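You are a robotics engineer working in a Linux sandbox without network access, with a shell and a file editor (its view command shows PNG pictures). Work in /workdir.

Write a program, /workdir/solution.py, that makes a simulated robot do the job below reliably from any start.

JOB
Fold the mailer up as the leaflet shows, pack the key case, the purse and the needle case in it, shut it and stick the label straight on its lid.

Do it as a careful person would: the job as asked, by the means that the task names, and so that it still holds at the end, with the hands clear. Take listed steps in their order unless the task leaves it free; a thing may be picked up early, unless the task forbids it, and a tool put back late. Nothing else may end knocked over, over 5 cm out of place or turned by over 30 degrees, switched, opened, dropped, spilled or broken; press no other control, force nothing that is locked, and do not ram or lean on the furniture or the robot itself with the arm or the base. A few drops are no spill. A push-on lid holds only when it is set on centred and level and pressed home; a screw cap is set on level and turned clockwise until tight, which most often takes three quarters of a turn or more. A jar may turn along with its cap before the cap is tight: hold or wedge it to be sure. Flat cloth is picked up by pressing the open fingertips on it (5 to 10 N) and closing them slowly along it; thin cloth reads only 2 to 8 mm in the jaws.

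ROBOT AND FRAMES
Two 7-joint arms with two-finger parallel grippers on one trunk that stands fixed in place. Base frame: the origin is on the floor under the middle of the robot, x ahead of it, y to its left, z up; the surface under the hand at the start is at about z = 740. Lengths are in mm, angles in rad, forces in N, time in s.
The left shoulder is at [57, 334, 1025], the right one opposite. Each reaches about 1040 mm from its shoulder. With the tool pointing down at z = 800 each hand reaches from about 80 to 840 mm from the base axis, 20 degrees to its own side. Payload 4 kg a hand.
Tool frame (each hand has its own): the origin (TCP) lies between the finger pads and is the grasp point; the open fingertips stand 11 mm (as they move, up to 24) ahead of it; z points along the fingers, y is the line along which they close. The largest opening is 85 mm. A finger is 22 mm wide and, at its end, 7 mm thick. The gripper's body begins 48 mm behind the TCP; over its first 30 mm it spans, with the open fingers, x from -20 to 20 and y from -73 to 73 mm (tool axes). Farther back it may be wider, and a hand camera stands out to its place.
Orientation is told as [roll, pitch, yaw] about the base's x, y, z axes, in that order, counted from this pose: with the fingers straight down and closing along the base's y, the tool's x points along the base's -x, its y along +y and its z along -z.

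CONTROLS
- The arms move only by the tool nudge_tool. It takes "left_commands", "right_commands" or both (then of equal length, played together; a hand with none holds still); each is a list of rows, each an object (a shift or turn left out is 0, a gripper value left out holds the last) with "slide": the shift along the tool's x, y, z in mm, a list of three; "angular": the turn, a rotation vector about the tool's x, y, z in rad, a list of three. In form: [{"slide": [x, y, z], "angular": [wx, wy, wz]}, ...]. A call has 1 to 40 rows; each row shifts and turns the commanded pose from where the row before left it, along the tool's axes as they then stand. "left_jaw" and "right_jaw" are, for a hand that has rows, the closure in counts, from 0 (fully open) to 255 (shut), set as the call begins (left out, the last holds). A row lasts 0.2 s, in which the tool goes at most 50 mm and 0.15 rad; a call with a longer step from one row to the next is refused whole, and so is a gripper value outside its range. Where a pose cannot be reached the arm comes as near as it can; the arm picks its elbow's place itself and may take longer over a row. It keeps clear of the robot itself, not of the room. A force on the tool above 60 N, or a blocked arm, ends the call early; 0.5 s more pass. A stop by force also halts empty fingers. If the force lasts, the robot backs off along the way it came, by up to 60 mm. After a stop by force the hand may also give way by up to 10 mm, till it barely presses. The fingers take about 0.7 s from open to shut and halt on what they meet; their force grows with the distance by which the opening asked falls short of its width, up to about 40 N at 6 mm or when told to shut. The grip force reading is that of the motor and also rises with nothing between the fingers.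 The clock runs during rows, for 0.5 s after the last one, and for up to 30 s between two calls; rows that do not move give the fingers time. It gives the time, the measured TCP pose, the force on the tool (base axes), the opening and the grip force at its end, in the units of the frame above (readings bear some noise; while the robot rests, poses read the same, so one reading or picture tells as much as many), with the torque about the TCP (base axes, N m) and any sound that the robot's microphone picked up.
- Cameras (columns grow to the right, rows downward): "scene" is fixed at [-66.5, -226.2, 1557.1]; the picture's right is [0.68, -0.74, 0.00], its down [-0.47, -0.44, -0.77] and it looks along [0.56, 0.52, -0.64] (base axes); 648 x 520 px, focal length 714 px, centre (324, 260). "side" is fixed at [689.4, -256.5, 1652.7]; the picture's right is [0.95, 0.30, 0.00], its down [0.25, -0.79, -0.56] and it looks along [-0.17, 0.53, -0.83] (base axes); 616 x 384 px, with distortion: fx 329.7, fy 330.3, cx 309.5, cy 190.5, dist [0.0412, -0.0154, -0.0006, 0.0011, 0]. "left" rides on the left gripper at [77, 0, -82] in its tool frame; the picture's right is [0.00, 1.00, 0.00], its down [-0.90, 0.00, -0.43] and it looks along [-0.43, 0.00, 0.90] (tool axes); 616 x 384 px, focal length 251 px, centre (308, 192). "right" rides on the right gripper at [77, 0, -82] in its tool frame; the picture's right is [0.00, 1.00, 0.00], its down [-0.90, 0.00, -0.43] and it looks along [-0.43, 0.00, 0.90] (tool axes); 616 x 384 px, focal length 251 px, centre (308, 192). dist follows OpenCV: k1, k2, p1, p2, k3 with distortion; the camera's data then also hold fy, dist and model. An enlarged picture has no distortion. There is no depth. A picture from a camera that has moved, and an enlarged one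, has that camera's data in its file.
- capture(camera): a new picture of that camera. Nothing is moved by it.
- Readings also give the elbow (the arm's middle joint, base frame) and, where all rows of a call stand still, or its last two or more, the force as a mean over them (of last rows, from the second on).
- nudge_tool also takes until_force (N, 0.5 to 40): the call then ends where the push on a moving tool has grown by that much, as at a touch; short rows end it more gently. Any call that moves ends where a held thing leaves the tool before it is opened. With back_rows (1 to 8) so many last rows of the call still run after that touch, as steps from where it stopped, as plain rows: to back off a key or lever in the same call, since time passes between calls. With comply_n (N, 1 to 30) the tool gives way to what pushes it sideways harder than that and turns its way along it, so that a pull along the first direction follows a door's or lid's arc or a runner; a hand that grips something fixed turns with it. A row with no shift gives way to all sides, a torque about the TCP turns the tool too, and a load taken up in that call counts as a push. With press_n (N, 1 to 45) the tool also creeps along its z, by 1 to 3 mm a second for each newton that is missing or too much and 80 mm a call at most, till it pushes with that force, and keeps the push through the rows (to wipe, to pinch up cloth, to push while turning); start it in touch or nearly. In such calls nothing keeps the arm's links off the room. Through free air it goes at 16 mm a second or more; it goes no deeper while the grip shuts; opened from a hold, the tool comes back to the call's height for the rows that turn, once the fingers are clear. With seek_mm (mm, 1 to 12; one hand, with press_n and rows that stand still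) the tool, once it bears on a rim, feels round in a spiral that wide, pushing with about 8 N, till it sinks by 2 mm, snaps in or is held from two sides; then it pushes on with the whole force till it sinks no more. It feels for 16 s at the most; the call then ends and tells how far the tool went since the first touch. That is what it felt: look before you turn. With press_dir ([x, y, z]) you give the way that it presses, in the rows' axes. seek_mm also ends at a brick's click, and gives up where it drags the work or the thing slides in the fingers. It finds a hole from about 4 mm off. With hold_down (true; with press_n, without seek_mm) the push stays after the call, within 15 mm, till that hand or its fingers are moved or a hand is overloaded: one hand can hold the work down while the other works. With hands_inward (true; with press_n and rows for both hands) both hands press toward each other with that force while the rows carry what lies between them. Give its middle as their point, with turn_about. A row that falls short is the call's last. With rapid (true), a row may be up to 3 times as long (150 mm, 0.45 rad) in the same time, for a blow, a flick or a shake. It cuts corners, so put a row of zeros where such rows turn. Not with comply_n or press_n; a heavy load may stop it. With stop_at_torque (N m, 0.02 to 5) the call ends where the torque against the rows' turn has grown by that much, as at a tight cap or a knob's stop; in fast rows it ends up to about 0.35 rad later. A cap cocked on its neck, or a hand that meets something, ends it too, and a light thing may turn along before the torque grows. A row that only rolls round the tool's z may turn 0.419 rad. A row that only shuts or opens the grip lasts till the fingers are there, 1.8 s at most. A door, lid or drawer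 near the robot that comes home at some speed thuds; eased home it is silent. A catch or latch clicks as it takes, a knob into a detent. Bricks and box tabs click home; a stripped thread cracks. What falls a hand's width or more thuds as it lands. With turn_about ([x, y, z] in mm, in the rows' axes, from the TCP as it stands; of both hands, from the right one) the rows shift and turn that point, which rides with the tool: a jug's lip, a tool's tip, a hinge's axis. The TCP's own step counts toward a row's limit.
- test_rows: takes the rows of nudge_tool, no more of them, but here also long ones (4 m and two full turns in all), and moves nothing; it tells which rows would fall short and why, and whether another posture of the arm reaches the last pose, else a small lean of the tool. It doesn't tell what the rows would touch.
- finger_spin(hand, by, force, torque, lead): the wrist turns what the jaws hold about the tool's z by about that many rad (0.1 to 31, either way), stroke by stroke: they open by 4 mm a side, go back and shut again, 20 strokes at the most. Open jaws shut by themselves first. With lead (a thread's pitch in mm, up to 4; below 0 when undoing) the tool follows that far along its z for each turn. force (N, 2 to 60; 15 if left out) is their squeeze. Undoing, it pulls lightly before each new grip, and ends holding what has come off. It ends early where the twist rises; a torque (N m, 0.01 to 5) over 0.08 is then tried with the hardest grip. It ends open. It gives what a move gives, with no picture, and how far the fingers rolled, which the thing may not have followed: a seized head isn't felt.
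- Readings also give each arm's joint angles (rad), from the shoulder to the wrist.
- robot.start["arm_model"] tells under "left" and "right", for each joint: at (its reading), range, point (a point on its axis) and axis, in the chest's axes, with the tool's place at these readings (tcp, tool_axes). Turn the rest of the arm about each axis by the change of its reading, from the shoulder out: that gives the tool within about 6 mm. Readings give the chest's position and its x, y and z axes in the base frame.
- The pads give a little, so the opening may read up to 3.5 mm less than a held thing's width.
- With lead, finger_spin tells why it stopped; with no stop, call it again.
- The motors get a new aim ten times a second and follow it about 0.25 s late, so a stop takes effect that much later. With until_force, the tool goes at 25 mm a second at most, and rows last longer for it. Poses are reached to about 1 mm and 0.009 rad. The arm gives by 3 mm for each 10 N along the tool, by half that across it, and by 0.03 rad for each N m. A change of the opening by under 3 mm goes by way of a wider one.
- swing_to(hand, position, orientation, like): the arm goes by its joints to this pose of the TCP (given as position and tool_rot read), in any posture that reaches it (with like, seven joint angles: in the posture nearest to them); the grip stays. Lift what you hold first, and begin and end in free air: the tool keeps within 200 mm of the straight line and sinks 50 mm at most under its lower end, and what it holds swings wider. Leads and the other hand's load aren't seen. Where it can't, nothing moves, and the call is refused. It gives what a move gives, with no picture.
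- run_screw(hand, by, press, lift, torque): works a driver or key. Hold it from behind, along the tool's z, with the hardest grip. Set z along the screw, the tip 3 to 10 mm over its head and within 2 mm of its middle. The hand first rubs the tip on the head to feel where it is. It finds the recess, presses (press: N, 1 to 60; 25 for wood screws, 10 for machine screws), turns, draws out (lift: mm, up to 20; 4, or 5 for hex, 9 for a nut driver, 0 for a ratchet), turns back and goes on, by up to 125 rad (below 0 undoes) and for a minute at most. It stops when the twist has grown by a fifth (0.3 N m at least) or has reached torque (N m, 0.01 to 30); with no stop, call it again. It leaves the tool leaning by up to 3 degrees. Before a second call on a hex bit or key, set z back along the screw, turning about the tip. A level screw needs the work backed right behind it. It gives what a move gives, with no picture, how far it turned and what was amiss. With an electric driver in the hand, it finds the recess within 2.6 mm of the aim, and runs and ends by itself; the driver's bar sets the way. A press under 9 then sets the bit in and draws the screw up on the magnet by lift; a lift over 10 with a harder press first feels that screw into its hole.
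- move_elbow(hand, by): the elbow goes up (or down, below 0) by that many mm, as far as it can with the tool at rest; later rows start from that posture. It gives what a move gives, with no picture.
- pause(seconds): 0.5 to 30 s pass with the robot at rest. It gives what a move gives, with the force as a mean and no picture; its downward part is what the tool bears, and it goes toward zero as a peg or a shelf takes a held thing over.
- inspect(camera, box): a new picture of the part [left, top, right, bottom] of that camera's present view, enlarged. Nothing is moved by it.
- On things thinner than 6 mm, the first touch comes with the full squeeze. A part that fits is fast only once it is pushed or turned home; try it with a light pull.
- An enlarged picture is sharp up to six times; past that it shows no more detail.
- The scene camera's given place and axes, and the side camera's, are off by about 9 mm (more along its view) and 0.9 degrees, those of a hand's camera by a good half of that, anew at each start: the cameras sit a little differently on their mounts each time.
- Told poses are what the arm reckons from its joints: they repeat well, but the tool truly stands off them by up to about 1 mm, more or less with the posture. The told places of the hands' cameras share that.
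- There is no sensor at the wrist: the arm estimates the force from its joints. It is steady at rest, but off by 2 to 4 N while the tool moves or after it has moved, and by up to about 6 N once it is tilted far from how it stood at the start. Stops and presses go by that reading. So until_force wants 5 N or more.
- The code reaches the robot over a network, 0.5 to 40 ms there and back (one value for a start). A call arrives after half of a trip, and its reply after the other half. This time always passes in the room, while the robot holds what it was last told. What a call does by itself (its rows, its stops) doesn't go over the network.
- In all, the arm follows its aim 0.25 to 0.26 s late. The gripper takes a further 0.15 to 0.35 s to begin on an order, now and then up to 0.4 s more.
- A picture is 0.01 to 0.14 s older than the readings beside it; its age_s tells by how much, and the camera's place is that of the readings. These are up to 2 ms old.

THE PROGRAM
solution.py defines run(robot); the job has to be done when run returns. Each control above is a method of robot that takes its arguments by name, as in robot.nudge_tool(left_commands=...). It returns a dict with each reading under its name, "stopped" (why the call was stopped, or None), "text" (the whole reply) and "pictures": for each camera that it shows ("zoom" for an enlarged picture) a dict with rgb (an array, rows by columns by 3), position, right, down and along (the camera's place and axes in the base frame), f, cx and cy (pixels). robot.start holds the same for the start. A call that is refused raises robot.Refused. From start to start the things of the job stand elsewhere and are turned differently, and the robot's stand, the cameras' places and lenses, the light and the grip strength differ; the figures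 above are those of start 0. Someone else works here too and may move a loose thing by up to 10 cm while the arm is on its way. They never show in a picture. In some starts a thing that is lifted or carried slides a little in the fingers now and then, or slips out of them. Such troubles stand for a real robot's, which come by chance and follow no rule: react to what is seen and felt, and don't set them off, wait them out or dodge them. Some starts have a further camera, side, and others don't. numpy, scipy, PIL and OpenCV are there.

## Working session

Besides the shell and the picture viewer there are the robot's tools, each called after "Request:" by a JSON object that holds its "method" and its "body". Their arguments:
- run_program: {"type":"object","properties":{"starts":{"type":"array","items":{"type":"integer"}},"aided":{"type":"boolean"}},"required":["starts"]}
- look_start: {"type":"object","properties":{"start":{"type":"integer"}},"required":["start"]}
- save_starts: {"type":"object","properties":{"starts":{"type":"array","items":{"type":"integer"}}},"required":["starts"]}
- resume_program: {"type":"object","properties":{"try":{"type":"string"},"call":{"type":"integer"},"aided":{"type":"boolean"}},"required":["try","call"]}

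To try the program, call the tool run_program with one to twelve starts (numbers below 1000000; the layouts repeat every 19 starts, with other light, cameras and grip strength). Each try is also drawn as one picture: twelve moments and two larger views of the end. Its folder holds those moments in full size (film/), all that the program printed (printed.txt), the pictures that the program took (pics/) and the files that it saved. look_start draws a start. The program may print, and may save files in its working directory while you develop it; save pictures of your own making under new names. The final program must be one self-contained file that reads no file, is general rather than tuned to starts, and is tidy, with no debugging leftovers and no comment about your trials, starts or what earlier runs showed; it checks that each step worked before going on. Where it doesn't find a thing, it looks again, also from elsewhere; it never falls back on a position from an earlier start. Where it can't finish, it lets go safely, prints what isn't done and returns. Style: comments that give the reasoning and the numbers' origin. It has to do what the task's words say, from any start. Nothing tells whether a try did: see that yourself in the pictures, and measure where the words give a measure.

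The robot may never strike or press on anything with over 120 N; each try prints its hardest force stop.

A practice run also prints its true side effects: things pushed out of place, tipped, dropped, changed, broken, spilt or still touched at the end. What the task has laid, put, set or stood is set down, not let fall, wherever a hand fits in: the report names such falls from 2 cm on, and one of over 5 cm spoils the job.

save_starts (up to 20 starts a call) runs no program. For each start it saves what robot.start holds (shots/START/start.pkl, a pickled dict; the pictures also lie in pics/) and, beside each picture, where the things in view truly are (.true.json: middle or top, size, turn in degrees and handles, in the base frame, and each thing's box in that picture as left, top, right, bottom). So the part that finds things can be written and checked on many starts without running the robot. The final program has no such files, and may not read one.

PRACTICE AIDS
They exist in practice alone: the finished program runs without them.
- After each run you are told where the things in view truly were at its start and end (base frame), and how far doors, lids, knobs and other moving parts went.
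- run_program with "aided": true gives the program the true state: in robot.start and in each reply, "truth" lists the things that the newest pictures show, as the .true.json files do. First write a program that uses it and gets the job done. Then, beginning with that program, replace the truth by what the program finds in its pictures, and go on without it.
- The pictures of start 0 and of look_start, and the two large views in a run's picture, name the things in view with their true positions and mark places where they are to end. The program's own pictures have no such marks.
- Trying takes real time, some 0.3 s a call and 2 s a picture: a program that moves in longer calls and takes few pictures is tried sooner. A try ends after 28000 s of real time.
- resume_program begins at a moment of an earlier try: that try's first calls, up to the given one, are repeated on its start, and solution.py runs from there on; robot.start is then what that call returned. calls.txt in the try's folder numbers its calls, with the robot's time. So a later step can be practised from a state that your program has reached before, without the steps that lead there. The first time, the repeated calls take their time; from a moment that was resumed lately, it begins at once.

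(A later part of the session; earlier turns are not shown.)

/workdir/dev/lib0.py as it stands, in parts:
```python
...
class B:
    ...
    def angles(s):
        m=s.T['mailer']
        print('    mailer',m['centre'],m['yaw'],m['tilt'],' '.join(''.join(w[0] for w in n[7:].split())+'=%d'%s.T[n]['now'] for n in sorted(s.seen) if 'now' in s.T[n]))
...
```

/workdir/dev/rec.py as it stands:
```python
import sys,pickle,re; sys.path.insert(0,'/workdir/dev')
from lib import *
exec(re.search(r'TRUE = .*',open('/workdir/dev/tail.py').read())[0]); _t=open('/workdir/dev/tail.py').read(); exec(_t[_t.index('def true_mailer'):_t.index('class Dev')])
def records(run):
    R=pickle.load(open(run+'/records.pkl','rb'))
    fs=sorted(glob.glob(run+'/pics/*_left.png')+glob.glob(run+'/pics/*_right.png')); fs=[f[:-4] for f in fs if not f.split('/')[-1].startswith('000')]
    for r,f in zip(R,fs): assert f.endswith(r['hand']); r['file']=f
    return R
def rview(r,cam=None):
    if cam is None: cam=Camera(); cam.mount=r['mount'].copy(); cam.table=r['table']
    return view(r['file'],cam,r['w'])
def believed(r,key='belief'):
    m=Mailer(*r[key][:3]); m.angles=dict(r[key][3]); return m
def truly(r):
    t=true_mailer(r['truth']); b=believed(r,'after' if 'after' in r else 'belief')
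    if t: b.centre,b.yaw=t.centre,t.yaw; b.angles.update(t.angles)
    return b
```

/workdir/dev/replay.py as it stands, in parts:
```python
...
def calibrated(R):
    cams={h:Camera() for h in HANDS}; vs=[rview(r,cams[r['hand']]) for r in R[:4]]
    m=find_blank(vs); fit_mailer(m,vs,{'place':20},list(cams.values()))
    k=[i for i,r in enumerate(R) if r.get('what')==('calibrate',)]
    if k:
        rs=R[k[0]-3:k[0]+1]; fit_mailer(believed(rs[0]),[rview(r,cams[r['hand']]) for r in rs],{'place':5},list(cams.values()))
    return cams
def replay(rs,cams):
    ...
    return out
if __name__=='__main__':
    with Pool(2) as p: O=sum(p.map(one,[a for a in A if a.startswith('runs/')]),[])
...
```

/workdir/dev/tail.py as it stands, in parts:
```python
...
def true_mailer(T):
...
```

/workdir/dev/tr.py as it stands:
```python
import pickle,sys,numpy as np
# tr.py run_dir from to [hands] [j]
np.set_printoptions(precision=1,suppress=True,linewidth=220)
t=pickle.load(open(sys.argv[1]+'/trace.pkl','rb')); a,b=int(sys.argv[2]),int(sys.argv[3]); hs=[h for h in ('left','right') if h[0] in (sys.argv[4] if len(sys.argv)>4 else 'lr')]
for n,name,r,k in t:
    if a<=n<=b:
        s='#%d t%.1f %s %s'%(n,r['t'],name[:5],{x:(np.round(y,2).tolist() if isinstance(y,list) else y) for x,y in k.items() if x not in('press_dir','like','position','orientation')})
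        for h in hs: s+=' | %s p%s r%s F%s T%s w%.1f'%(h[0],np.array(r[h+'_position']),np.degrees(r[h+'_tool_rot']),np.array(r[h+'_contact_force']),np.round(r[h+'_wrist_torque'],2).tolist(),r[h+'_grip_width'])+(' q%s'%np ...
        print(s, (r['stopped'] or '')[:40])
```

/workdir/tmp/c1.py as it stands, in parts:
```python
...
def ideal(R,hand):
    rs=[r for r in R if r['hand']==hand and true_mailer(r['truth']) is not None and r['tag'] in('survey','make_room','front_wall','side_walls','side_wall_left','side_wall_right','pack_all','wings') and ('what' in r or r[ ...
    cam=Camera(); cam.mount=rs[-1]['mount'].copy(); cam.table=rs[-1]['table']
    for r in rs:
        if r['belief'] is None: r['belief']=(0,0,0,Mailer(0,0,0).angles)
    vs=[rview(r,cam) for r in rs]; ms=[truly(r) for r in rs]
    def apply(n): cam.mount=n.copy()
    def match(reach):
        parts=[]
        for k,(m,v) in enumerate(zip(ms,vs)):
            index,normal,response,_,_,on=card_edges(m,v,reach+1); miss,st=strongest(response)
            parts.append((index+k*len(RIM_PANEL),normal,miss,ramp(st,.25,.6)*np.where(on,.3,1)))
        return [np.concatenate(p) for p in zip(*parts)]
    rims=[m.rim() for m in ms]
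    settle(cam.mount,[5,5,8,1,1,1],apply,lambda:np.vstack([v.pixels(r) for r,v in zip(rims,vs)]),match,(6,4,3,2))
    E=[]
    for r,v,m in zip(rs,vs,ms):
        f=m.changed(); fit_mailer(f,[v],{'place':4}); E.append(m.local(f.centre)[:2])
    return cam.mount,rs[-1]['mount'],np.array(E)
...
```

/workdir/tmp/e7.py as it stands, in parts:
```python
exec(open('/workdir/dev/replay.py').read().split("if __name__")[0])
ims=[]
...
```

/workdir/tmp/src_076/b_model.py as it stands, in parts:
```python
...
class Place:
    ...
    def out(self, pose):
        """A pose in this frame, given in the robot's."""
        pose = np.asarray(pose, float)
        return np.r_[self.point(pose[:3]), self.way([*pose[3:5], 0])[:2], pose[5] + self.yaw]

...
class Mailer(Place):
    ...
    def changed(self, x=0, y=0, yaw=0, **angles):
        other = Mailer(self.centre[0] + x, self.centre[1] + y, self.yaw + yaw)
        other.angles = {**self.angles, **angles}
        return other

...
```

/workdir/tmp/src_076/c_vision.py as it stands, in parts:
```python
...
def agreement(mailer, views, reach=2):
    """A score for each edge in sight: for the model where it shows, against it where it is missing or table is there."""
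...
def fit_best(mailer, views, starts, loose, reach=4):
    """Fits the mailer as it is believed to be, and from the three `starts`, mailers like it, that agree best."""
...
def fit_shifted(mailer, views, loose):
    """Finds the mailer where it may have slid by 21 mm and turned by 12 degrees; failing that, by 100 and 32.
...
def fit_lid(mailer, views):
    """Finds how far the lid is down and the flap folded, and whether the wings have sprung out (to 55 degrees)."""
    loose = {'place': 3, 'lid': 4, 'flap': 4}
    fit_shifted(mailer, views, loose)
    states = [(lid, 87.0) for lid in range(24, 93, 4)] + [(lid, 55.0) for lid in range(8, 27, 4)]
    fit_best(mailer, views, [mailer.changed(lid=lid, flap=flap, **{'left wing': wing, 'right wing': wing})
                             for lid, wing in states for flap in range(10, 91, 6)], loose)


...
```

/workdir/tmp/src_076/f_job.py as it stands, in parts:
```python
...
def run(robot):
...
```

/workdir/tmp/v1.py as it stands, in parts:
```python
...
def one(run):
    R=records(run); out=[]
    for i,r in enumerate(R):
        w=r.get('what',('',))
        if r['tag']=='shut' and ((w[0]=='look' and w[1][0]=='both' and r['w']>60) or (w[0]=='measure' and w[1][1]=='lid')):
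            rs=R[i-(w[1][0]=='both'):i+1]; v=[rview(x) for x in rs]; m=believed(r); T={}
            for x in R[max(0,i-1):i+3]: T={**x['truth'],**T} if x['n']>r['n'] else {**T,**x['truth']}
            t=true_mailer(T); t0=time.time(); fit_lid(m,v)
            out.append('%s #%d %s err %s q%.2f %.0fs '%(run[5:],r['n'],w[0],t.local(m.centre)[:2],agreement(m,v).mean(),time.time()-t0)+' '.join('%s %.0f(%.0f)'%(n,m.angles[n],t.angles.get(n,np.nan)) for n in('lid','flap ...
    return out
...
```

```bash
cd /workdir && for d in runs/076_*; do echo $d $(grep -oE "^#[0-9]+ t[0-9]+ [a-z_]+ (measure|lid|blank|again)" $d/log.txt | awk '{print $3}' | sed 's/side_wall_/sw/;s/_wall//;s/ear_//' | uniq -c | awk '{printf "%s:%s ",$2,$1}') clicks $(grep -c click $d/log.txt); done; for s in 88 94 97; do sed -n '/== pack_all/,/== wings/p' runs/076_start$s/log.txt | cut -c1-170; done
```

```text
runs/076_start88 make_room:3 front:2 raise_lid:2 back:1 left_back:1 left_front:1 right_back:1 right_front:1 swright:2 swleft:2 shut:4 clicks 2
runs/076_start89 make_room:4 front:2 raise_lid:2 back:1 left_back:1 left_front:1 right_back:1 right_front:1 swright:2 swleft:2 shut:3 clicks 2
runs/076_start90 make_room:4 front:3 raise_lid:2 back:1 left_back:1 left_front:1 right_back:1 right_front:1 swright:2 swleft:2 shut:3 clicks 2
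runs/076_start91 make_room:4 front:2 raise_lid:2 back:1 left_back:1 left_front:1 right_back:1 right_front:1 swright:2 swleft:2 shut:3 clicks 2
runs/076_start92 make_room:6 front:2 raise_lid:2 back:1 left_back:1 left_front:1 right_back:1 right_front:1 swright:2 swleft:2 shut:3 clicks 2
runs/076_start93 make_room:2 front:2 raise_lid:2 back:1 left_back:1 left_front:1 right_back:1 right_front:1 swright:2 swleft:2 shut:3 clicks 2
runs/076_start94 make_room:3 front:2 raise_lid:2 back:1 left_back:1 left_front:1 right_back:1 right_front:1 swright:2 swleft:2 shut:3 clicks 2
runs/076_start95 make_room:3 front:2 raise_lid:2 back:1 left_back:1 left_front:1 right_back:1 right_front:1 swright:2 swleft:2 shut:3 clicks 2
runs/076_start96 make_room:4 front:2 raise_lid:2 back:1 left_back:1 left_front:1 right_back:1 right_front:1 swright:2 swleft:2 shut:3 clicks 2
runs/076_start97 make_room:2 front:2 raise_lid:2 back:1 left_back:1 left_front:1 right_back:1 right_front:1 swright:2 swleft:2 shut:3 clicks 2
runs/076_start98 make_room:5 front:2 raise_lid:2 back:1 left_back:1 left_front:1 right_back:1 right_front:1 swright:2 swleft:2 shut:3 clicks 2
runs/076_start99 make_room:4 front:2 raise_lid:2 back:1 left_back:1 left_front:1 right_back:1 right_front:1 swright:2 swleft:2 shut:3 clicks 2
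== pack_all #319 t600 real 1050
#324 t607 pack_all look at [501 232] -94 err [1.6 1.2] 0.3 back=84(nan) lid=3(0) | q0.49 
#335 t623 picked lean 25 spin 70 w47.5 key case true [454.0, 633.0, 748.0] 70.0 tilt 0 err [ 0.  -0.5] 0
  held key case (array([ 1.8, -4.4]), np.float64(-88.29838685645194)) true [ -0.5  -5.2 126. ]
#348 t642 pack_all look at [501 232] -94 err [ 2.2 -0.7] 0.1 back=83(85) | q0.52 
packed key case [-1.   7.4 11. ] yaw 89.90947451822626 tilt 0
#370 t665 picked lean 25 spin -12 w52.4 purse true [654.0, 533.0, 749.0] 169.0 tilt 0 err [ 0.5 -0.5] -1
  #373 heard: thud
DROPPED purse
#378 t678 pack_all look at [502 233] -94 err [-0.6  0.1] -0.0 back=83(85) | q0.49 
packed purse [-60.2  -2.4  12. ] yaw -89.6406709654924 tilt 180
#388 t693 picked lean 25 spin 90 w39.9 needle case true [581.0, 636.0, 748.0] 90.0 tilt 0 err [0.5 1. ] 0
  held needle case (array([ 0.5, -6. ]), np.float64(86.3593290345076)) true [  0.3  -5.8 124. ]
#401 t714 pack_all look at [502 233] -94 err [ 0.3 -0.3] -0.4 back=83(85) | q0.50 
packed needle case [-1.5  6.6 28. ] yaw 89.37867890124119 tilt 0
== wings #401 t714 real 1219
== pack_all #312 t594 real 1015
#317 t602 pack_all look at [500 232] -94 err [1.2 1.1] 0.5 back=85(nan) lid=2(0) | q0.49 
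#329 t621 picked lean 25 spin 138 w47.6 key case true [362.0, 752.0, 748.0] -42.0 tilt 0 err [1. 1.] 0
  held key case (array([ 0.1, -1.5]), np.float64(-88.49625314310387)) true [ -0.2  -3.5 126. ]
#344 t644 pack_all look at [501 232] -94 err [ 1.6 -0. ] 0.3 back=84(86) | q0.50 
packed key case [ 0.1  3.5 11. ] yaw 89.66778277892331 tilt 0
#353 t655 picked lean 25 spin 90 w51.9 purse true [650.0, 572.0, 749.0] 90.0 tilt 0 err [2.  0.5] 0
  #354 STOP stopped in row 7 (left hand): the held thing left the tool; the commanded pose is now the measured one
#373 t683 picked lean 25 spin 90 w51.9 purse true [650.0, 573.0, 749.0] 88.0 tilt 0 err [1.  0.5] 2
  held purse (array([ 1.5, -4.4]), np.float64(-86.3268173174427)) true [  0.5  -6.5 123. ]
#386 t703 pack_all look at [501 232] -94 err [1.6 0.3] 0.3 back=84(86) | q0.51 
packed purse [ 0.1  4.2 29. ] yaw 89.70611858513433 tilt 0
#396 t715 picked lean 25 spin 56 w40.0 needle case true [481.0, 749.0, 748.0] -126.0 tilt 0 err [2.  1.5] 2
DROPPED needle case
#416 t742 picked lean 25 spin 30 w40.3 needle case true [457.0, 462.0, 748.0] -151.0 tilt 0 err [ 0.5 -1. ] 1
  held needle case (array([-2.7, -4.2]), np.float64(85.65622360382775)) true [ -1.1  -7.5 124. ]
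#428 t760 pack_all look at [501 232] -94 err [-1.3  0.3] 0.1 back=84(86) | q0.50 
packed needle case [ 2.   3.1 46. ] yaw 89.92098739200594 tilt 0
== wings #428 t760 real 1256
== pack_all #296 t583 real 1039
#301 t589 pack_all look at [502 231] -94 err [ 1.5 -1.3] 0.2 back=84(nan) lid=3(0) | q0.50 
#311 t607 picked lean 25 spin 22 w47.5 key case true [398.0, 598.0, 748.0] -158.0 tilt 0 err [ 0.  -0.5] 0
DROPPED key case
#334 t648 pulled clear key case true [503.0, 460.0, 748.0] -132.0 tilt 0 err [1. 0.] 0
#342 t658 picked lean 25 spin 48 w47.5 key case true [503.0, 460.0, 748.0] -132.0 tilt 0 err [ 0. -1.] 0
  held key case (array([ 1.4, -4.6]), np.float64(89.96713445698185)) true [ -0.5  -5.9 126. ]
#356 t679 pack_all look at [503 219] -92 err [ 1.8 -1.6] 0.0 back=84(86) | q0.50 
packed key case [ 0.4  4.  11. ] yaw 89.97577102857093 tilt 0
#365 t691 picked lean 25 spin 18 w52.3 purse true [427.0, 734.0, 749.0] -160.0 tilt 0 err [0. 0.] -2
  held purse (array([ 1.7, -5.9]), np.float64(-88.02422897142907)) true [ -0.2  -6.1 127. ]
#377 t710 pack_all look at [503 219] -92 err [ 1.9 -1.6] -0.0 back=83(86) | q0.49 
packed purse [-0.7  6.  29. ] yaw -88.99861011127757 tilt 0
#385 t719 picked lean 25 spin -26 w40.1 needle case true [673.0, 538.0, 748.0] -25.0 tilt 0 err [-0.5 -1.5] -1
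  held needle case (array([ 0.2, -4.5]), np.float64(-87.99861011127757)) true [ -1.4  -5.1 124. ]
#398 t738 pack_all look at [503 219] -92 err [ 1.8 -1.6] -0.0 back=83(86) | q0.50 
packed needle case [-0.6  5.  46. ] yaw -88.99888690798952 tilt 0
== wings #398 t738 real 1268
```

View /workdir/runs/076_start89/film.png

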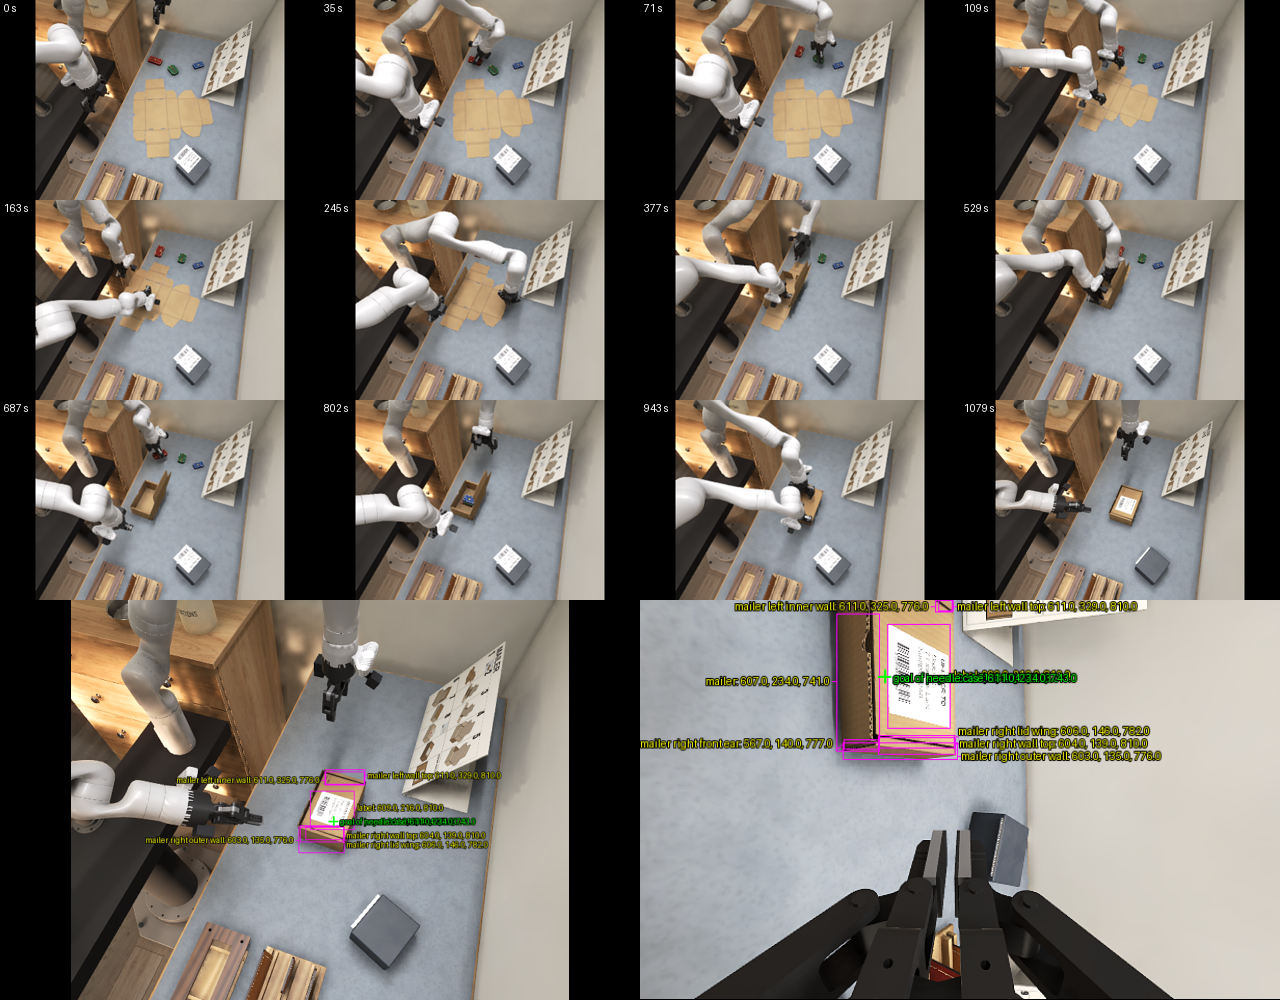

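```bash
cd /workdir && for s in 90 91 92; do sed -n '/calibrate/,/== ears/p' runs/076_start$s/log.txt | cut -c1-150; grep "drag to" runs/076_start$s/log.txt | tail -1; done; python dev/tr.py runs/076_start90 96 110 lr | cut -c1-250; grep -h "label on lid\|held label" runs/076_*/log.txt; ls runs/076_start89 runs/076_start89/film
```

```text
#92 t124 make_room calibrate at [452 284] -94 err [-0.1  0.7] -0.2 | q0.15 
mount change [-0.88, 0.17, -0.0, -0.04, 0.09, -0.09] [0.5, 0.12, -0.07, 0.14, -0.0, 0.37]
== front_wall #92 t124 real 189
#100 t136 front_wall look at [454 286] -94 err [0.3 1.7] -0.1 | q0.17 
  #104 STOP stopped in row 9 (right hand): the force on the tool passed its limit at 60 N (the readings are from after the
#109 t154 front_wall measure at [464 290] -95 err [0.1 2. ] 0.0 front=2(0) | q0.17 
#116 t166 front_wall measure at [471 292] -95 err [-0.3  1.2] -0.3 front=11(10) | q0.17 
#123 t185 front_wall measure at [471 292] -95 err [0.4 1.6] 0.0 front=84(84) lfe=-7(-6) rfe=-7(-6) | q0.37 
== back_wall #125 t188 real 318
#131 t197 raise_lid look at [471 294] -95 err [0.5 2.8] -0.3 | q0.10 
#139 t221 raise_lid measure at [471 295] -95 err [-1.4  4.2] -0.2 flap=20(15) | q0.10 
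#166 t279 raise_lid measure at [478 299] -96 err [ 0.4 -2.8] 0.2 back=52(53) lid=2(1) flap=9(10) | q0.55 
  #174 limit left [0.12, 1.47, 0.04, 0.04, -0.06, 2.05, -0.03]
  #174 left hand out of reach, approached as far as the arm can: row 2 (row 2: joint 4, 6 at its end (1 is at the shoulder); short by 7.0 mm and 0.035
#181 t312 back_wall measure at [477 299] -95 err [ 0.1 -0.1] -0.0 back=86(86) lid=2(1) flap=9(9) | rbe 0(-10) q0.18 
== ears #184 t318 real 580
drag to [453. 285.] -94 B [500. 230.] -94.0 C [600. 235.]
#82 t110 make_room calibrate at [468 313] -100 err [-0.8 -0.7] 0.6 | q0.10 
mount change [3.02, 0.1, -1.61, -0.06, -0.05, -0.24] [-0.14, -1.24, 0.25, -0.17, 0.04, -0.08]
== front_wall #82 t110 real 175
#90 t123 front_wall look at [470 316] -100 err [-1.7 -1.1] 0.1 | q0.15 
#97 t138 front_wall measure at [479 317] -100 err [-2.2 -0.6] 0.1 front=10(10) | q0.14 
#104 t158 front_wall measure at [479 318] -100 err [-1.5 -0.4] 0.4 front=84(84) lfe=-6(-5) rfe=-5(-5) | q0.37 
== back_wall #106 t162 real 276
#112 t171 raise_lid look at [478 319] -100 err [0.6 1. ] 0.2 | q0.14 
#120 t186 raise_lid measure at [477 320] -100 err [1.3 0.4] 0.3 flap=18(15) | q0.29 
#147 t247 raise_lid measure at [479 321] -100 err [-0.5  0.9] 0.5 back=54(54) lid=2(1) flap=-1(11) | q0.49 <<< BAD
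  #155 left hand out of reach, approached as far as the arm can: row 2 (row 2: joint 4, 6 at its end (1 is at the shoulder); short by 7.0 mm and 0.017
  #156 left hand out of reach, approached as far as the arm can: row 1 (row 1: joint 4, 6 at its end (1 is at the shoulder); short by 6.0 mm and 0.035
#163 t280 back_wall measure at [479 322] -100 err [ 0.9 -1.4] 0.9 back=84(84) lid=2(1) flap=-1(11) | rbe 0(-7) q0.26 <<< BAD
  #164 STOP stopped in row 4 (right hand): the held thing left the tool; the commanded pose is now the measured one
== ears #167 t287 real 528
drag to [463. 315.] -98 B [500. 230.] -94.0 C [600. 235.]
#104 t151 make_room calibrate at [468 314] -99 err [ 0.4 -0.1] -0.2 | q0.05 
mount change [-1.1, 0.38, 1.6, 0.03, 0.13, -0.13] [-8.36, 1.85, -1.65, 0.14, 0.72, 0.26]
== front_wall #104 t151 real 235
#112 t164 front_wall look at [470 316] -99 err [ 0.6 -0. ] -0.2 | q0.10 
#119 t186 front_wall measure at [477 317] -99 err [-0.3 -0.3] -0.1 front=11(11) | q0.04 
#126 t206 front_wall measure at [477 317] -99 err [0.  0.8] -0.0 front=84(84) lfe=-7(-6) rfe=-6(-6) | q0.23 
== back_wall #128 t209 real 356
#134 t220 raise_lid look at [477 320] -99 err [3.5 1.7] 0.5 | q0.05 
#142 t243 raise_lid measure at [477 320] -99 err [2.7 2. ] 0.7 flap=18(16) | q0.20 
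#169 t302 raise_lid measure at [481 319] -99 err [ 0.9 -0.2] 0.2 back=53(54) lid=2(1) flap=9(10) | q0.36 
  #176 limit left [0.12, 1.48, -0.13, 0.03, 0.14, 2.06, 0.03]
  #176 left hand out of reach, approached as far as the arm can: row 2 (row 2: joint 4, 6 at its end (1 is at the shoulder); short by 5.0 mm and 0.017
  #177 limit left [0.12, 1.48, -0.12, 0.05, 0.14, 2.05, 0.03]
  #177 left hand out of reach, approached as far as the arm can: row 1 (row 1: joint 4, 6 at its end (1 is at the shoulder); short by 5.0 mm and 0.017
#184 t340 back_wall measure at [480 320] -99 err [ 1.3 -0.8] 0.2 back=85(84) lid=2(1) flap=9(10) | rbe 0(-8) q0.15 
  #185 STOP stopped in row 4 (right hand): the held thing left the tool; the commanded pose is now the measured one
== ears #188 t346 real 622
drag to [463. 315.] -98 B [500. 230.] -94.0 C [600. 235.]
#96 t132.7 nudge {'right_jaw': 255} | l p[339.1 377.1 962.7] r[ -0.1   0.1 176.1] F[-0.1  0.1  0.5] T[0.04, 0.12, 0.12] w0.0 | r p[479.3 267.7 771.4] r[-40.1   0.  176. ] F[-2.3  1.4 -0.7] T[-0.08, -0.29, -0.29] w0.0 
#97 t134.0 nudge {'press_n': 32, 'hold_down': True, 'right_jaw': 255} | l p[338.7 376.8 963. ] r[ -0.1   0.1 176.1] F[-0.3 -0.3  0.4] T[0.12, 0.08, 0.11] w0.0 | r p[479.8 268.8 763.2] r[-40.7   0.3 176. ] F[-6.9 -6.5 17.3] T[0.31, -0.38, -0.28] w0.0 
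#98 t135.1 nudge {} | l p[324.5 317.6 893.4] r[ -0.2   0.  176.1] F[-0.1  0.2  1.3] T[-0.02, 0.26, 0.07] w0.0 | r p[480.  269.  763.1] r[-41.1   0.4 176.1] F[-10.5 -11.   29.8] T[0.26, -0.31, -0.25] w0.0 
#99 t136.1 pause {'seconds': 0.5} | l p[324.3 317.2 893.7] r[ -0.1   0.1 176.1] F[-1.  -1.2  1.4] T[0.2, 0.08, 0.05] w0.0 | r p[480.1 269.1 763.1] r[-41.1   0.4 176.1] F[-11.3 -11.8  31.7] T[0.21, -0.32, -0.25] w0.0 
#101 t140.9 nudge {} | l p[308.4 319.8 763.8] r[ -0.1   0.  176.1] F[0.  0.5 6.1] T[-0.12, 0.19, 0.18] w0.0 | r p[480.3 269.3 763.1] r[-41.2   0.4 176.2] F[-10.7 -11.3  30.9] T[0.28, -0.31, -0.21] w0.0 
#102 t142.4 nudge {} | l p[315.5 319.6 763.7] r[  0.   -0.8 176.1] F[-10.6   0.2   9. ] T[-0.1, 0.21, -0.01] w0.0 | r p[481.  269.6 763.2] r[-41.2   0.5 176.2] F[-10.   -9.7  30.4] T[0.27, -0.35, -0.28] w0.0 
#103 t145.3 nudge {} | l p[319.1 320.3 772.4] r[ -0.1  -1.  176.1] F[-8.9  1.5 -1.3] T[-0.05, 0.3, -0.18] w0.0 | r p[484.  270.7 763.1] r[-41.5   0.7 175.9] F[-5.6 -6.3 31.3] T[0.12, -0.22, -0.23] w0.0 
#104 t147.5 nudge {} | l p[325.1 321.9 783.5] r[ -0.2  -1.5 176.2] F[-0.6 -0.2  0.7] T[-0.03, 0.08, 0.04] w0.0 | r p[487.8 273.8 767.6] r[-42.    1.1 175.6] F[-1.7  2.5  2.2] T[0.28, -0.41, -0.3] w12.9 stopped in row 9 (right hand): the force
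#105 t148.9 nudge {'press_n': 32, 'hold_down': True, 'right_jaw': 255} | l p[325.2 321.7 784.3] r[ -0.2  -1.6 176.2] F[-0.9  0.2 -0.2] T[-0.09, -0.02, -0.05] w0.0 | r p[488.4 272.6 763.2] r[-42.5   1.3 175.7] F[ -5.8 -10.2  28.1] T[0.18, -0.01, -0.04
#106 t151.0 nudge {} | l p[342.2 320.3 802.1] r[  0.1   0.2 176.2] F[-1.1 -0.1  0.8] T[-0.13, 0.08, -0.06] w0.0 | r p[488.5 272.8 763.2] r[-42.6   1.3 175.8] F[ -7.2 -11.7  31.3] T[0.24, 0.04, -0.03] w0.0 
#107 t152.8 nudge {} | l p[314.  325.3 817.1] r[  0.1   0.1 176.2] F[-0.5 -0.4  0.8] T[-0.03, 0.01, 0.03] w0.0 | r p[488.5 272.9 763.2] r[-42.6   1.3 175.8] F[ -6.8 -11.6  31.1] T[0.25, 0.02, 0.0] w0.0 
#108 t153.8 pause {'seconds': 0.5} | l p[313.9 325.2 817.1] r[  0.1   0.1 176.2] F[-0.6 -0.7  1.3] T[0.02, 0.0, 0.04] w0.0 | r p[488.6 272.9 763.2] r[-42.6   1.3 175.8] F[ -6.6 -11.3  30.8] T[0.27, 0.03, 0.01] w0.0 
#110 t156.2 nudge {} | l p[320.4 327.5 764. ] r[  0.1   0.  175.2] F[-0.8 -1.7  2.9] T[0.16, 0.1, 0.12] w0.0 | r p[488.6 273.1 763.2] r[-42.6   1.3 175.8] F[ -6.5 -11.4  31.2] T[0.24, 0.02, 0.01] w0.0 
held label: seen [-3.4 -1.   0.2] 1.2 true [-2.6 -1.5  0. ] -2.0 tilt 24
label on lid [19.8  1.6 70. ] yaw 0.0 tilt 2 [808.0, 812.0]
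held label: seen [-1.5  0.6  1.1] 2.8 true [-1.   1.5  2. ] -0.7 tilt 24
label on lid [17.8  2.3 70. ] yaw -1.0 tilt 2 [808.0, 812.0]
held label: seen [-3.6  1.4  0.6] 1.8 true [-3.2  0.3  1. ] -1.8 tilt 23
label on lid [22.9  1.  70. ] yaw 0.0 tilt 2 [808.0, 812.0]
held label: seen [-3.  -1.2  0.3] 3.0 true [-1.9 -0.4  0. ] -0.2 tilt 23
label on lid [21.8  2.1 70. ] yaw 1.0 tilt 2 [808.0, 812.0]
held label: seen [-3.6 -0.6  0.7] 1.8 true [-3.2 -1.5  0. ] -1.8 tilt 24
label on lid [22.4  1.1 70. ] yaw 0.0 tilt 2 [808.0, 812.0]
held label: seen [ 0.2 -1.2  0.2] 1.6 true [1.  0.5 1. ] -1.9 tilt 24
label on lid [20.8  1.9 70. ] yaw 0.0 tilt 2 [808.0, 812.0]
held label: seen [-2.7 -0.6  0.2] 1.1 true [-1.5 -1.3  0. ] -2.3 tilt 24
label on lid [21.9  1.4 70. ] yaw 0.0 tilt 2 [808.0, 812.0]
held label: seen [ 0.2 -0.8  0.4] 1.0 true [ 0.8 -0.3  0. ] -2.2 tilt 24
label on lid [22.3  2.  70. ] yaw 0.0 tilt 2 [808.0, 812.0]
held label: seen [-1.3  0.8  0.3] 2.4 true [-0.7  1.6  0. ] -0.7 tilt 24
label on lid [21.9  0.8 70. ] yaw 0.0 tilt 2 [808.0, 812.0]
held label: seen [0.2 0.2 0.4] 1.0 true [0.7 1.1 1. ] -2.4 tilt 24
label on lid [22.9 -0.1 70. ] yaw 0.0 tilt 2 [808.0, 812.0]
held label: seen [-2.7 -1.4 -0.2] 2.0 true [-1.7 -2.1  0. ] -1.8 tilt 24
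label on lid [21.7  2.  70. ] yaw -1.0 tilt 2 [808.0, 812.0]
held label: seen [-2.3  0.7 -0.4] 3.0 true [-2.1 -0.4 -1. ] 0.1 tilt 23
label on lid [19.7  2.3 70. ] yaw 0.0 tilt 2 [808.0, 812.0]
runs/076_start89:
calls.txt
film
film.png
log.txt
pics
printed.txt
records.pkl
solution.py
state_back_wall.txt
state_ears.txt
state_front_wall.txt
state_label_lid.txt
state_make_room.txt
state_pack_all.txt
state_shut.txt
state_side_walls.txt
state_survey.txt
state_wings.txt
trace.pkl

runs/076_start89/film:
00_0s.png
01_35s.png
02_71s.png
03_109s.png
04_163s.png
05_245s.png
06_377s.png
07_529s.png
08_687s.png
09_802s.png
10_943s.png
11_1079s.png
```

```bash
cd /workdir && grep -h "passed its limit" runs/0[67]*/log.txt | cut -c1-100; grep -h "hardest\|force stop" runs/07*/printed.txt | sort | uniq -c; cat > tmp/v3.py <<'EOF'
import sys; sys.argv=sys.argv[:1]
exec(open('/workdir/dev/replay.py').read().split("if __name__")[0])
import glob
def fit2(mailer, views, back=None, lb=0):
    if back: mailer.angles['back']=back
    loose = {'place': 3, 'lid': 4, 'flap': 4, **({'back':lb} if lb else {})}
    fit_shifted(mailer, views, loose)
    states = [(lid, 87.0) for lid in range(24, 93, 4)] + [(lid, 55.0) for lid in range(8, 27, 4)]
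    fit_best(mailer, views, [mailer.changed(lid=lid, flap=flap, **{'left wing': wing, 'right wing': wing})
                             for lid, wing in states for flap in range(10, 91, 6)], loose)
def one(run):
    R=records(run); cams=calibrated(R); out=[]
    for i,r in enumerate(R):
        if r.get('what')!=('lid',): continue
        rs=R[i-1:i+1]; v=[rview(x,cams[x['hand']]) for x in rs]; T={**rs[0]['truth'],**rs[1]['truth']}; t=true_mailer(T); s='%s #%d true %s |'%(run[-2:],r['n'],[round(t.angles.get(k,-99)) for k in('back','lid','flap')])
        for back,lb in ((87,0),(87,2)):
            m=believed(r); fit2(m,v,back if m.angles['lid']<80 else None,lb); s+=' %s q%.2f'%([round(m.angles[k]) for k in('back','lid','flap','left wing')],agreement(m,v).mean())
        out.append(s)
    return out
with Pool(2) as p: print(*sum(p.map(one,sorted(glob.glob('runs/076_*'))),[]),sep='\n')
EOF
time python tmp/v3.py
```

```text
  #56 STOP stopped in row 10 (right hand): the force on the tool passed its limit at 60 N (the readi
FAILED #56 t93 front_wall a move was stopped: stopped in row 10 (right hand): the force on the tool 
  #152 STOP stopped in row 3 (right hand): the force on the tool passed its limit at 60 N (the readi
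  #368 STOP stopped in row 17 (left hand): the force on the tool passed its limit at 67 N (the readi
FAILED #368 t716 shut a move was stopped: stopped in row 17 (left hand): the force on the tool passe
  #104 STOP stopped in row 9 (right hand): the force on the tool passed its limit at 60 N (the readi
88 #436 true [-99, 38, 10] | [87, 36, 13, 87] q0.41 [85, 38, 12, 87] q0.41
88 #464 true [-99, -99, 63] | [87, 37, 61, 87] q0.39 [86, 39, 61, 87] q0.39
88 #490 true [-99, -99, -99] | [90, 80, 86, 87] q0.40 [91, 78, 85, 87] q0.40
88 #516 true [-99, -99, -99] | [90, 89, 73, 87] q0.39 [91, 92, 68, 87] q0.41
89 #467 true [-99, 30, 10] | [87, 28, 12, 87] q0.38 [86, 30, 12, 87] q0.39
89 #495 true [-99, 38, 62] | [87, 37, 61, 87] q0.37 [86, 37, 61, 87] q0.37
89 #522 true [-99, -99, -99] | [90, 87, 80, 87] q0.37 [91, 90, 73, 87] q0.41
90 #463 true [-99, 34, 9] | [87, 33, 12, 87] q0.41 [86, 34, 12, 87] q0.41
90 #493 true [-99, 30, 66] | [87, 30, 63, 87] q0.38 [87, 30, 63, 87] q0.38
90 #520 true [-99, -99, -99] | [90, 88, 77, 87] q0.39 [92, 90, 74, 87] q0.41
91 #442 true [-99, 40, 10] | [87, 39, 12, 87] q0.42 [86, 40, 13, 87] q0.42
91 #471 true [-99, 38, 64] | [87, 37, 60, 87] q0.40 [86, 38, 60, 87] q0.40
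91 #498 true [-99, -99, -99] | [90, 88, 75, 87] q0.41 [90, 88, 75, 87] q0.41
92 #467 true [-99, 35, 9] | [87, 33, 12, 87] q0.37 [86, 34, 12, 87] q0.37
92 #496 true [-99, 38, 63] | [87, 37, 60, 87] q0.33 [86, 38, 59, 87] q0.34
92 #523 true [-99, -99, -99] | [90, 87, 75, 87] q0.32 [91, 86, 71, 87] q0.28
93 #402 true [-99, -99, 10] | [87, 27, 10, 87] q0.39 [86, 28, 13, 87] q0.40
93 #432 true [-99, -99, 63] | [87, 29, 65, 87] q0.40 [86, 30, 61, 87] q0.40
93 #459 true [-99, -99, -99] | [90, 88, 76, 87] q0.41 [91, 87, 78, 87] q0.40
94 #463 true [-99, -99, 11] | [87, 26, 12, 87] q0.35 [85, 29, 30, 87] q0.34
94 #491 true [-99, -99, 63] | [87, 30, 62, 87] q0.36 [86, 31, 61, 87] q0.37
94 #518 true [-99, -99, -99] | [90, 92, 70, 87] q0.42 [92, 91, 70, 87] q0.41
95 #430 true [-99, -99, 10] | [87, 33, 14, 87] q0.35 [84, 37, 11, 87] q0.38
95 #459 true [-99, -99, 64] | [87, 36, 63, 87] q0.37 [84, 39, 59, 87] q0.37
95 #486 true [-99, -99, -99] | [90, 86, 78, 87] q0.32 [91, 84, 75, 87] q0.30
96 #451 true [-99, 32, 10] | [87, 34, 11, 87] q0.40 [89, 33, 10, 87] q0.40
96 #481 true [-99, 36, 62] | [87, 40, 56, 87] q0.34 [90, 35, 60, 87] q0.35
96 #508 true [-99, -99, -99] | [90, 86, 79, 87] q0.35 [92, 85, 79, 87] q0.34
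97 #432 true [-99, 36, 10] | [87, 33, 14, 87] q0.39 [85, 36, 13, 87] q0.40
97 #462 true [-99, 38, 61] | [87, 36, 59, 87] q0.39 [86, 38, 58, 87] q0.39
97 #488 true [-99, -99, -99] | [90, 87, 74, 87] q0.36 [92, 87, 76, 87] q0.36
98 #474 true [-99, -99, 9] | [87, 27, 11, 87] q0.38 [84, 31, 9, 87] q0.42
98 #504 true [-99, -99, 62] | [87, 36, 60, 87] q0.44 [86, 37, 60, 87] q0.44
98 #531 true [-99, -99, -99] | [90, 92, 70, 87] q0.44 [91, 91, 75, 87] q0.45
99 #449 true [-99, 35, 10] | [87, 33, 13, 87] q0.39 [86, 34, 13, 87] q0.39
99 #477 true [-99, 38, 62] | [87, 36, 60, 87] q0.37 [86, 37, 62, 87] q0.38
99 #504 true [-99, -99, -99] | [90, 87, 73, 87] q0.36 [91, 87, 76, 87] q0.37
real	4m17.901s
user	8m17.078s
sys	0m0.563s
```

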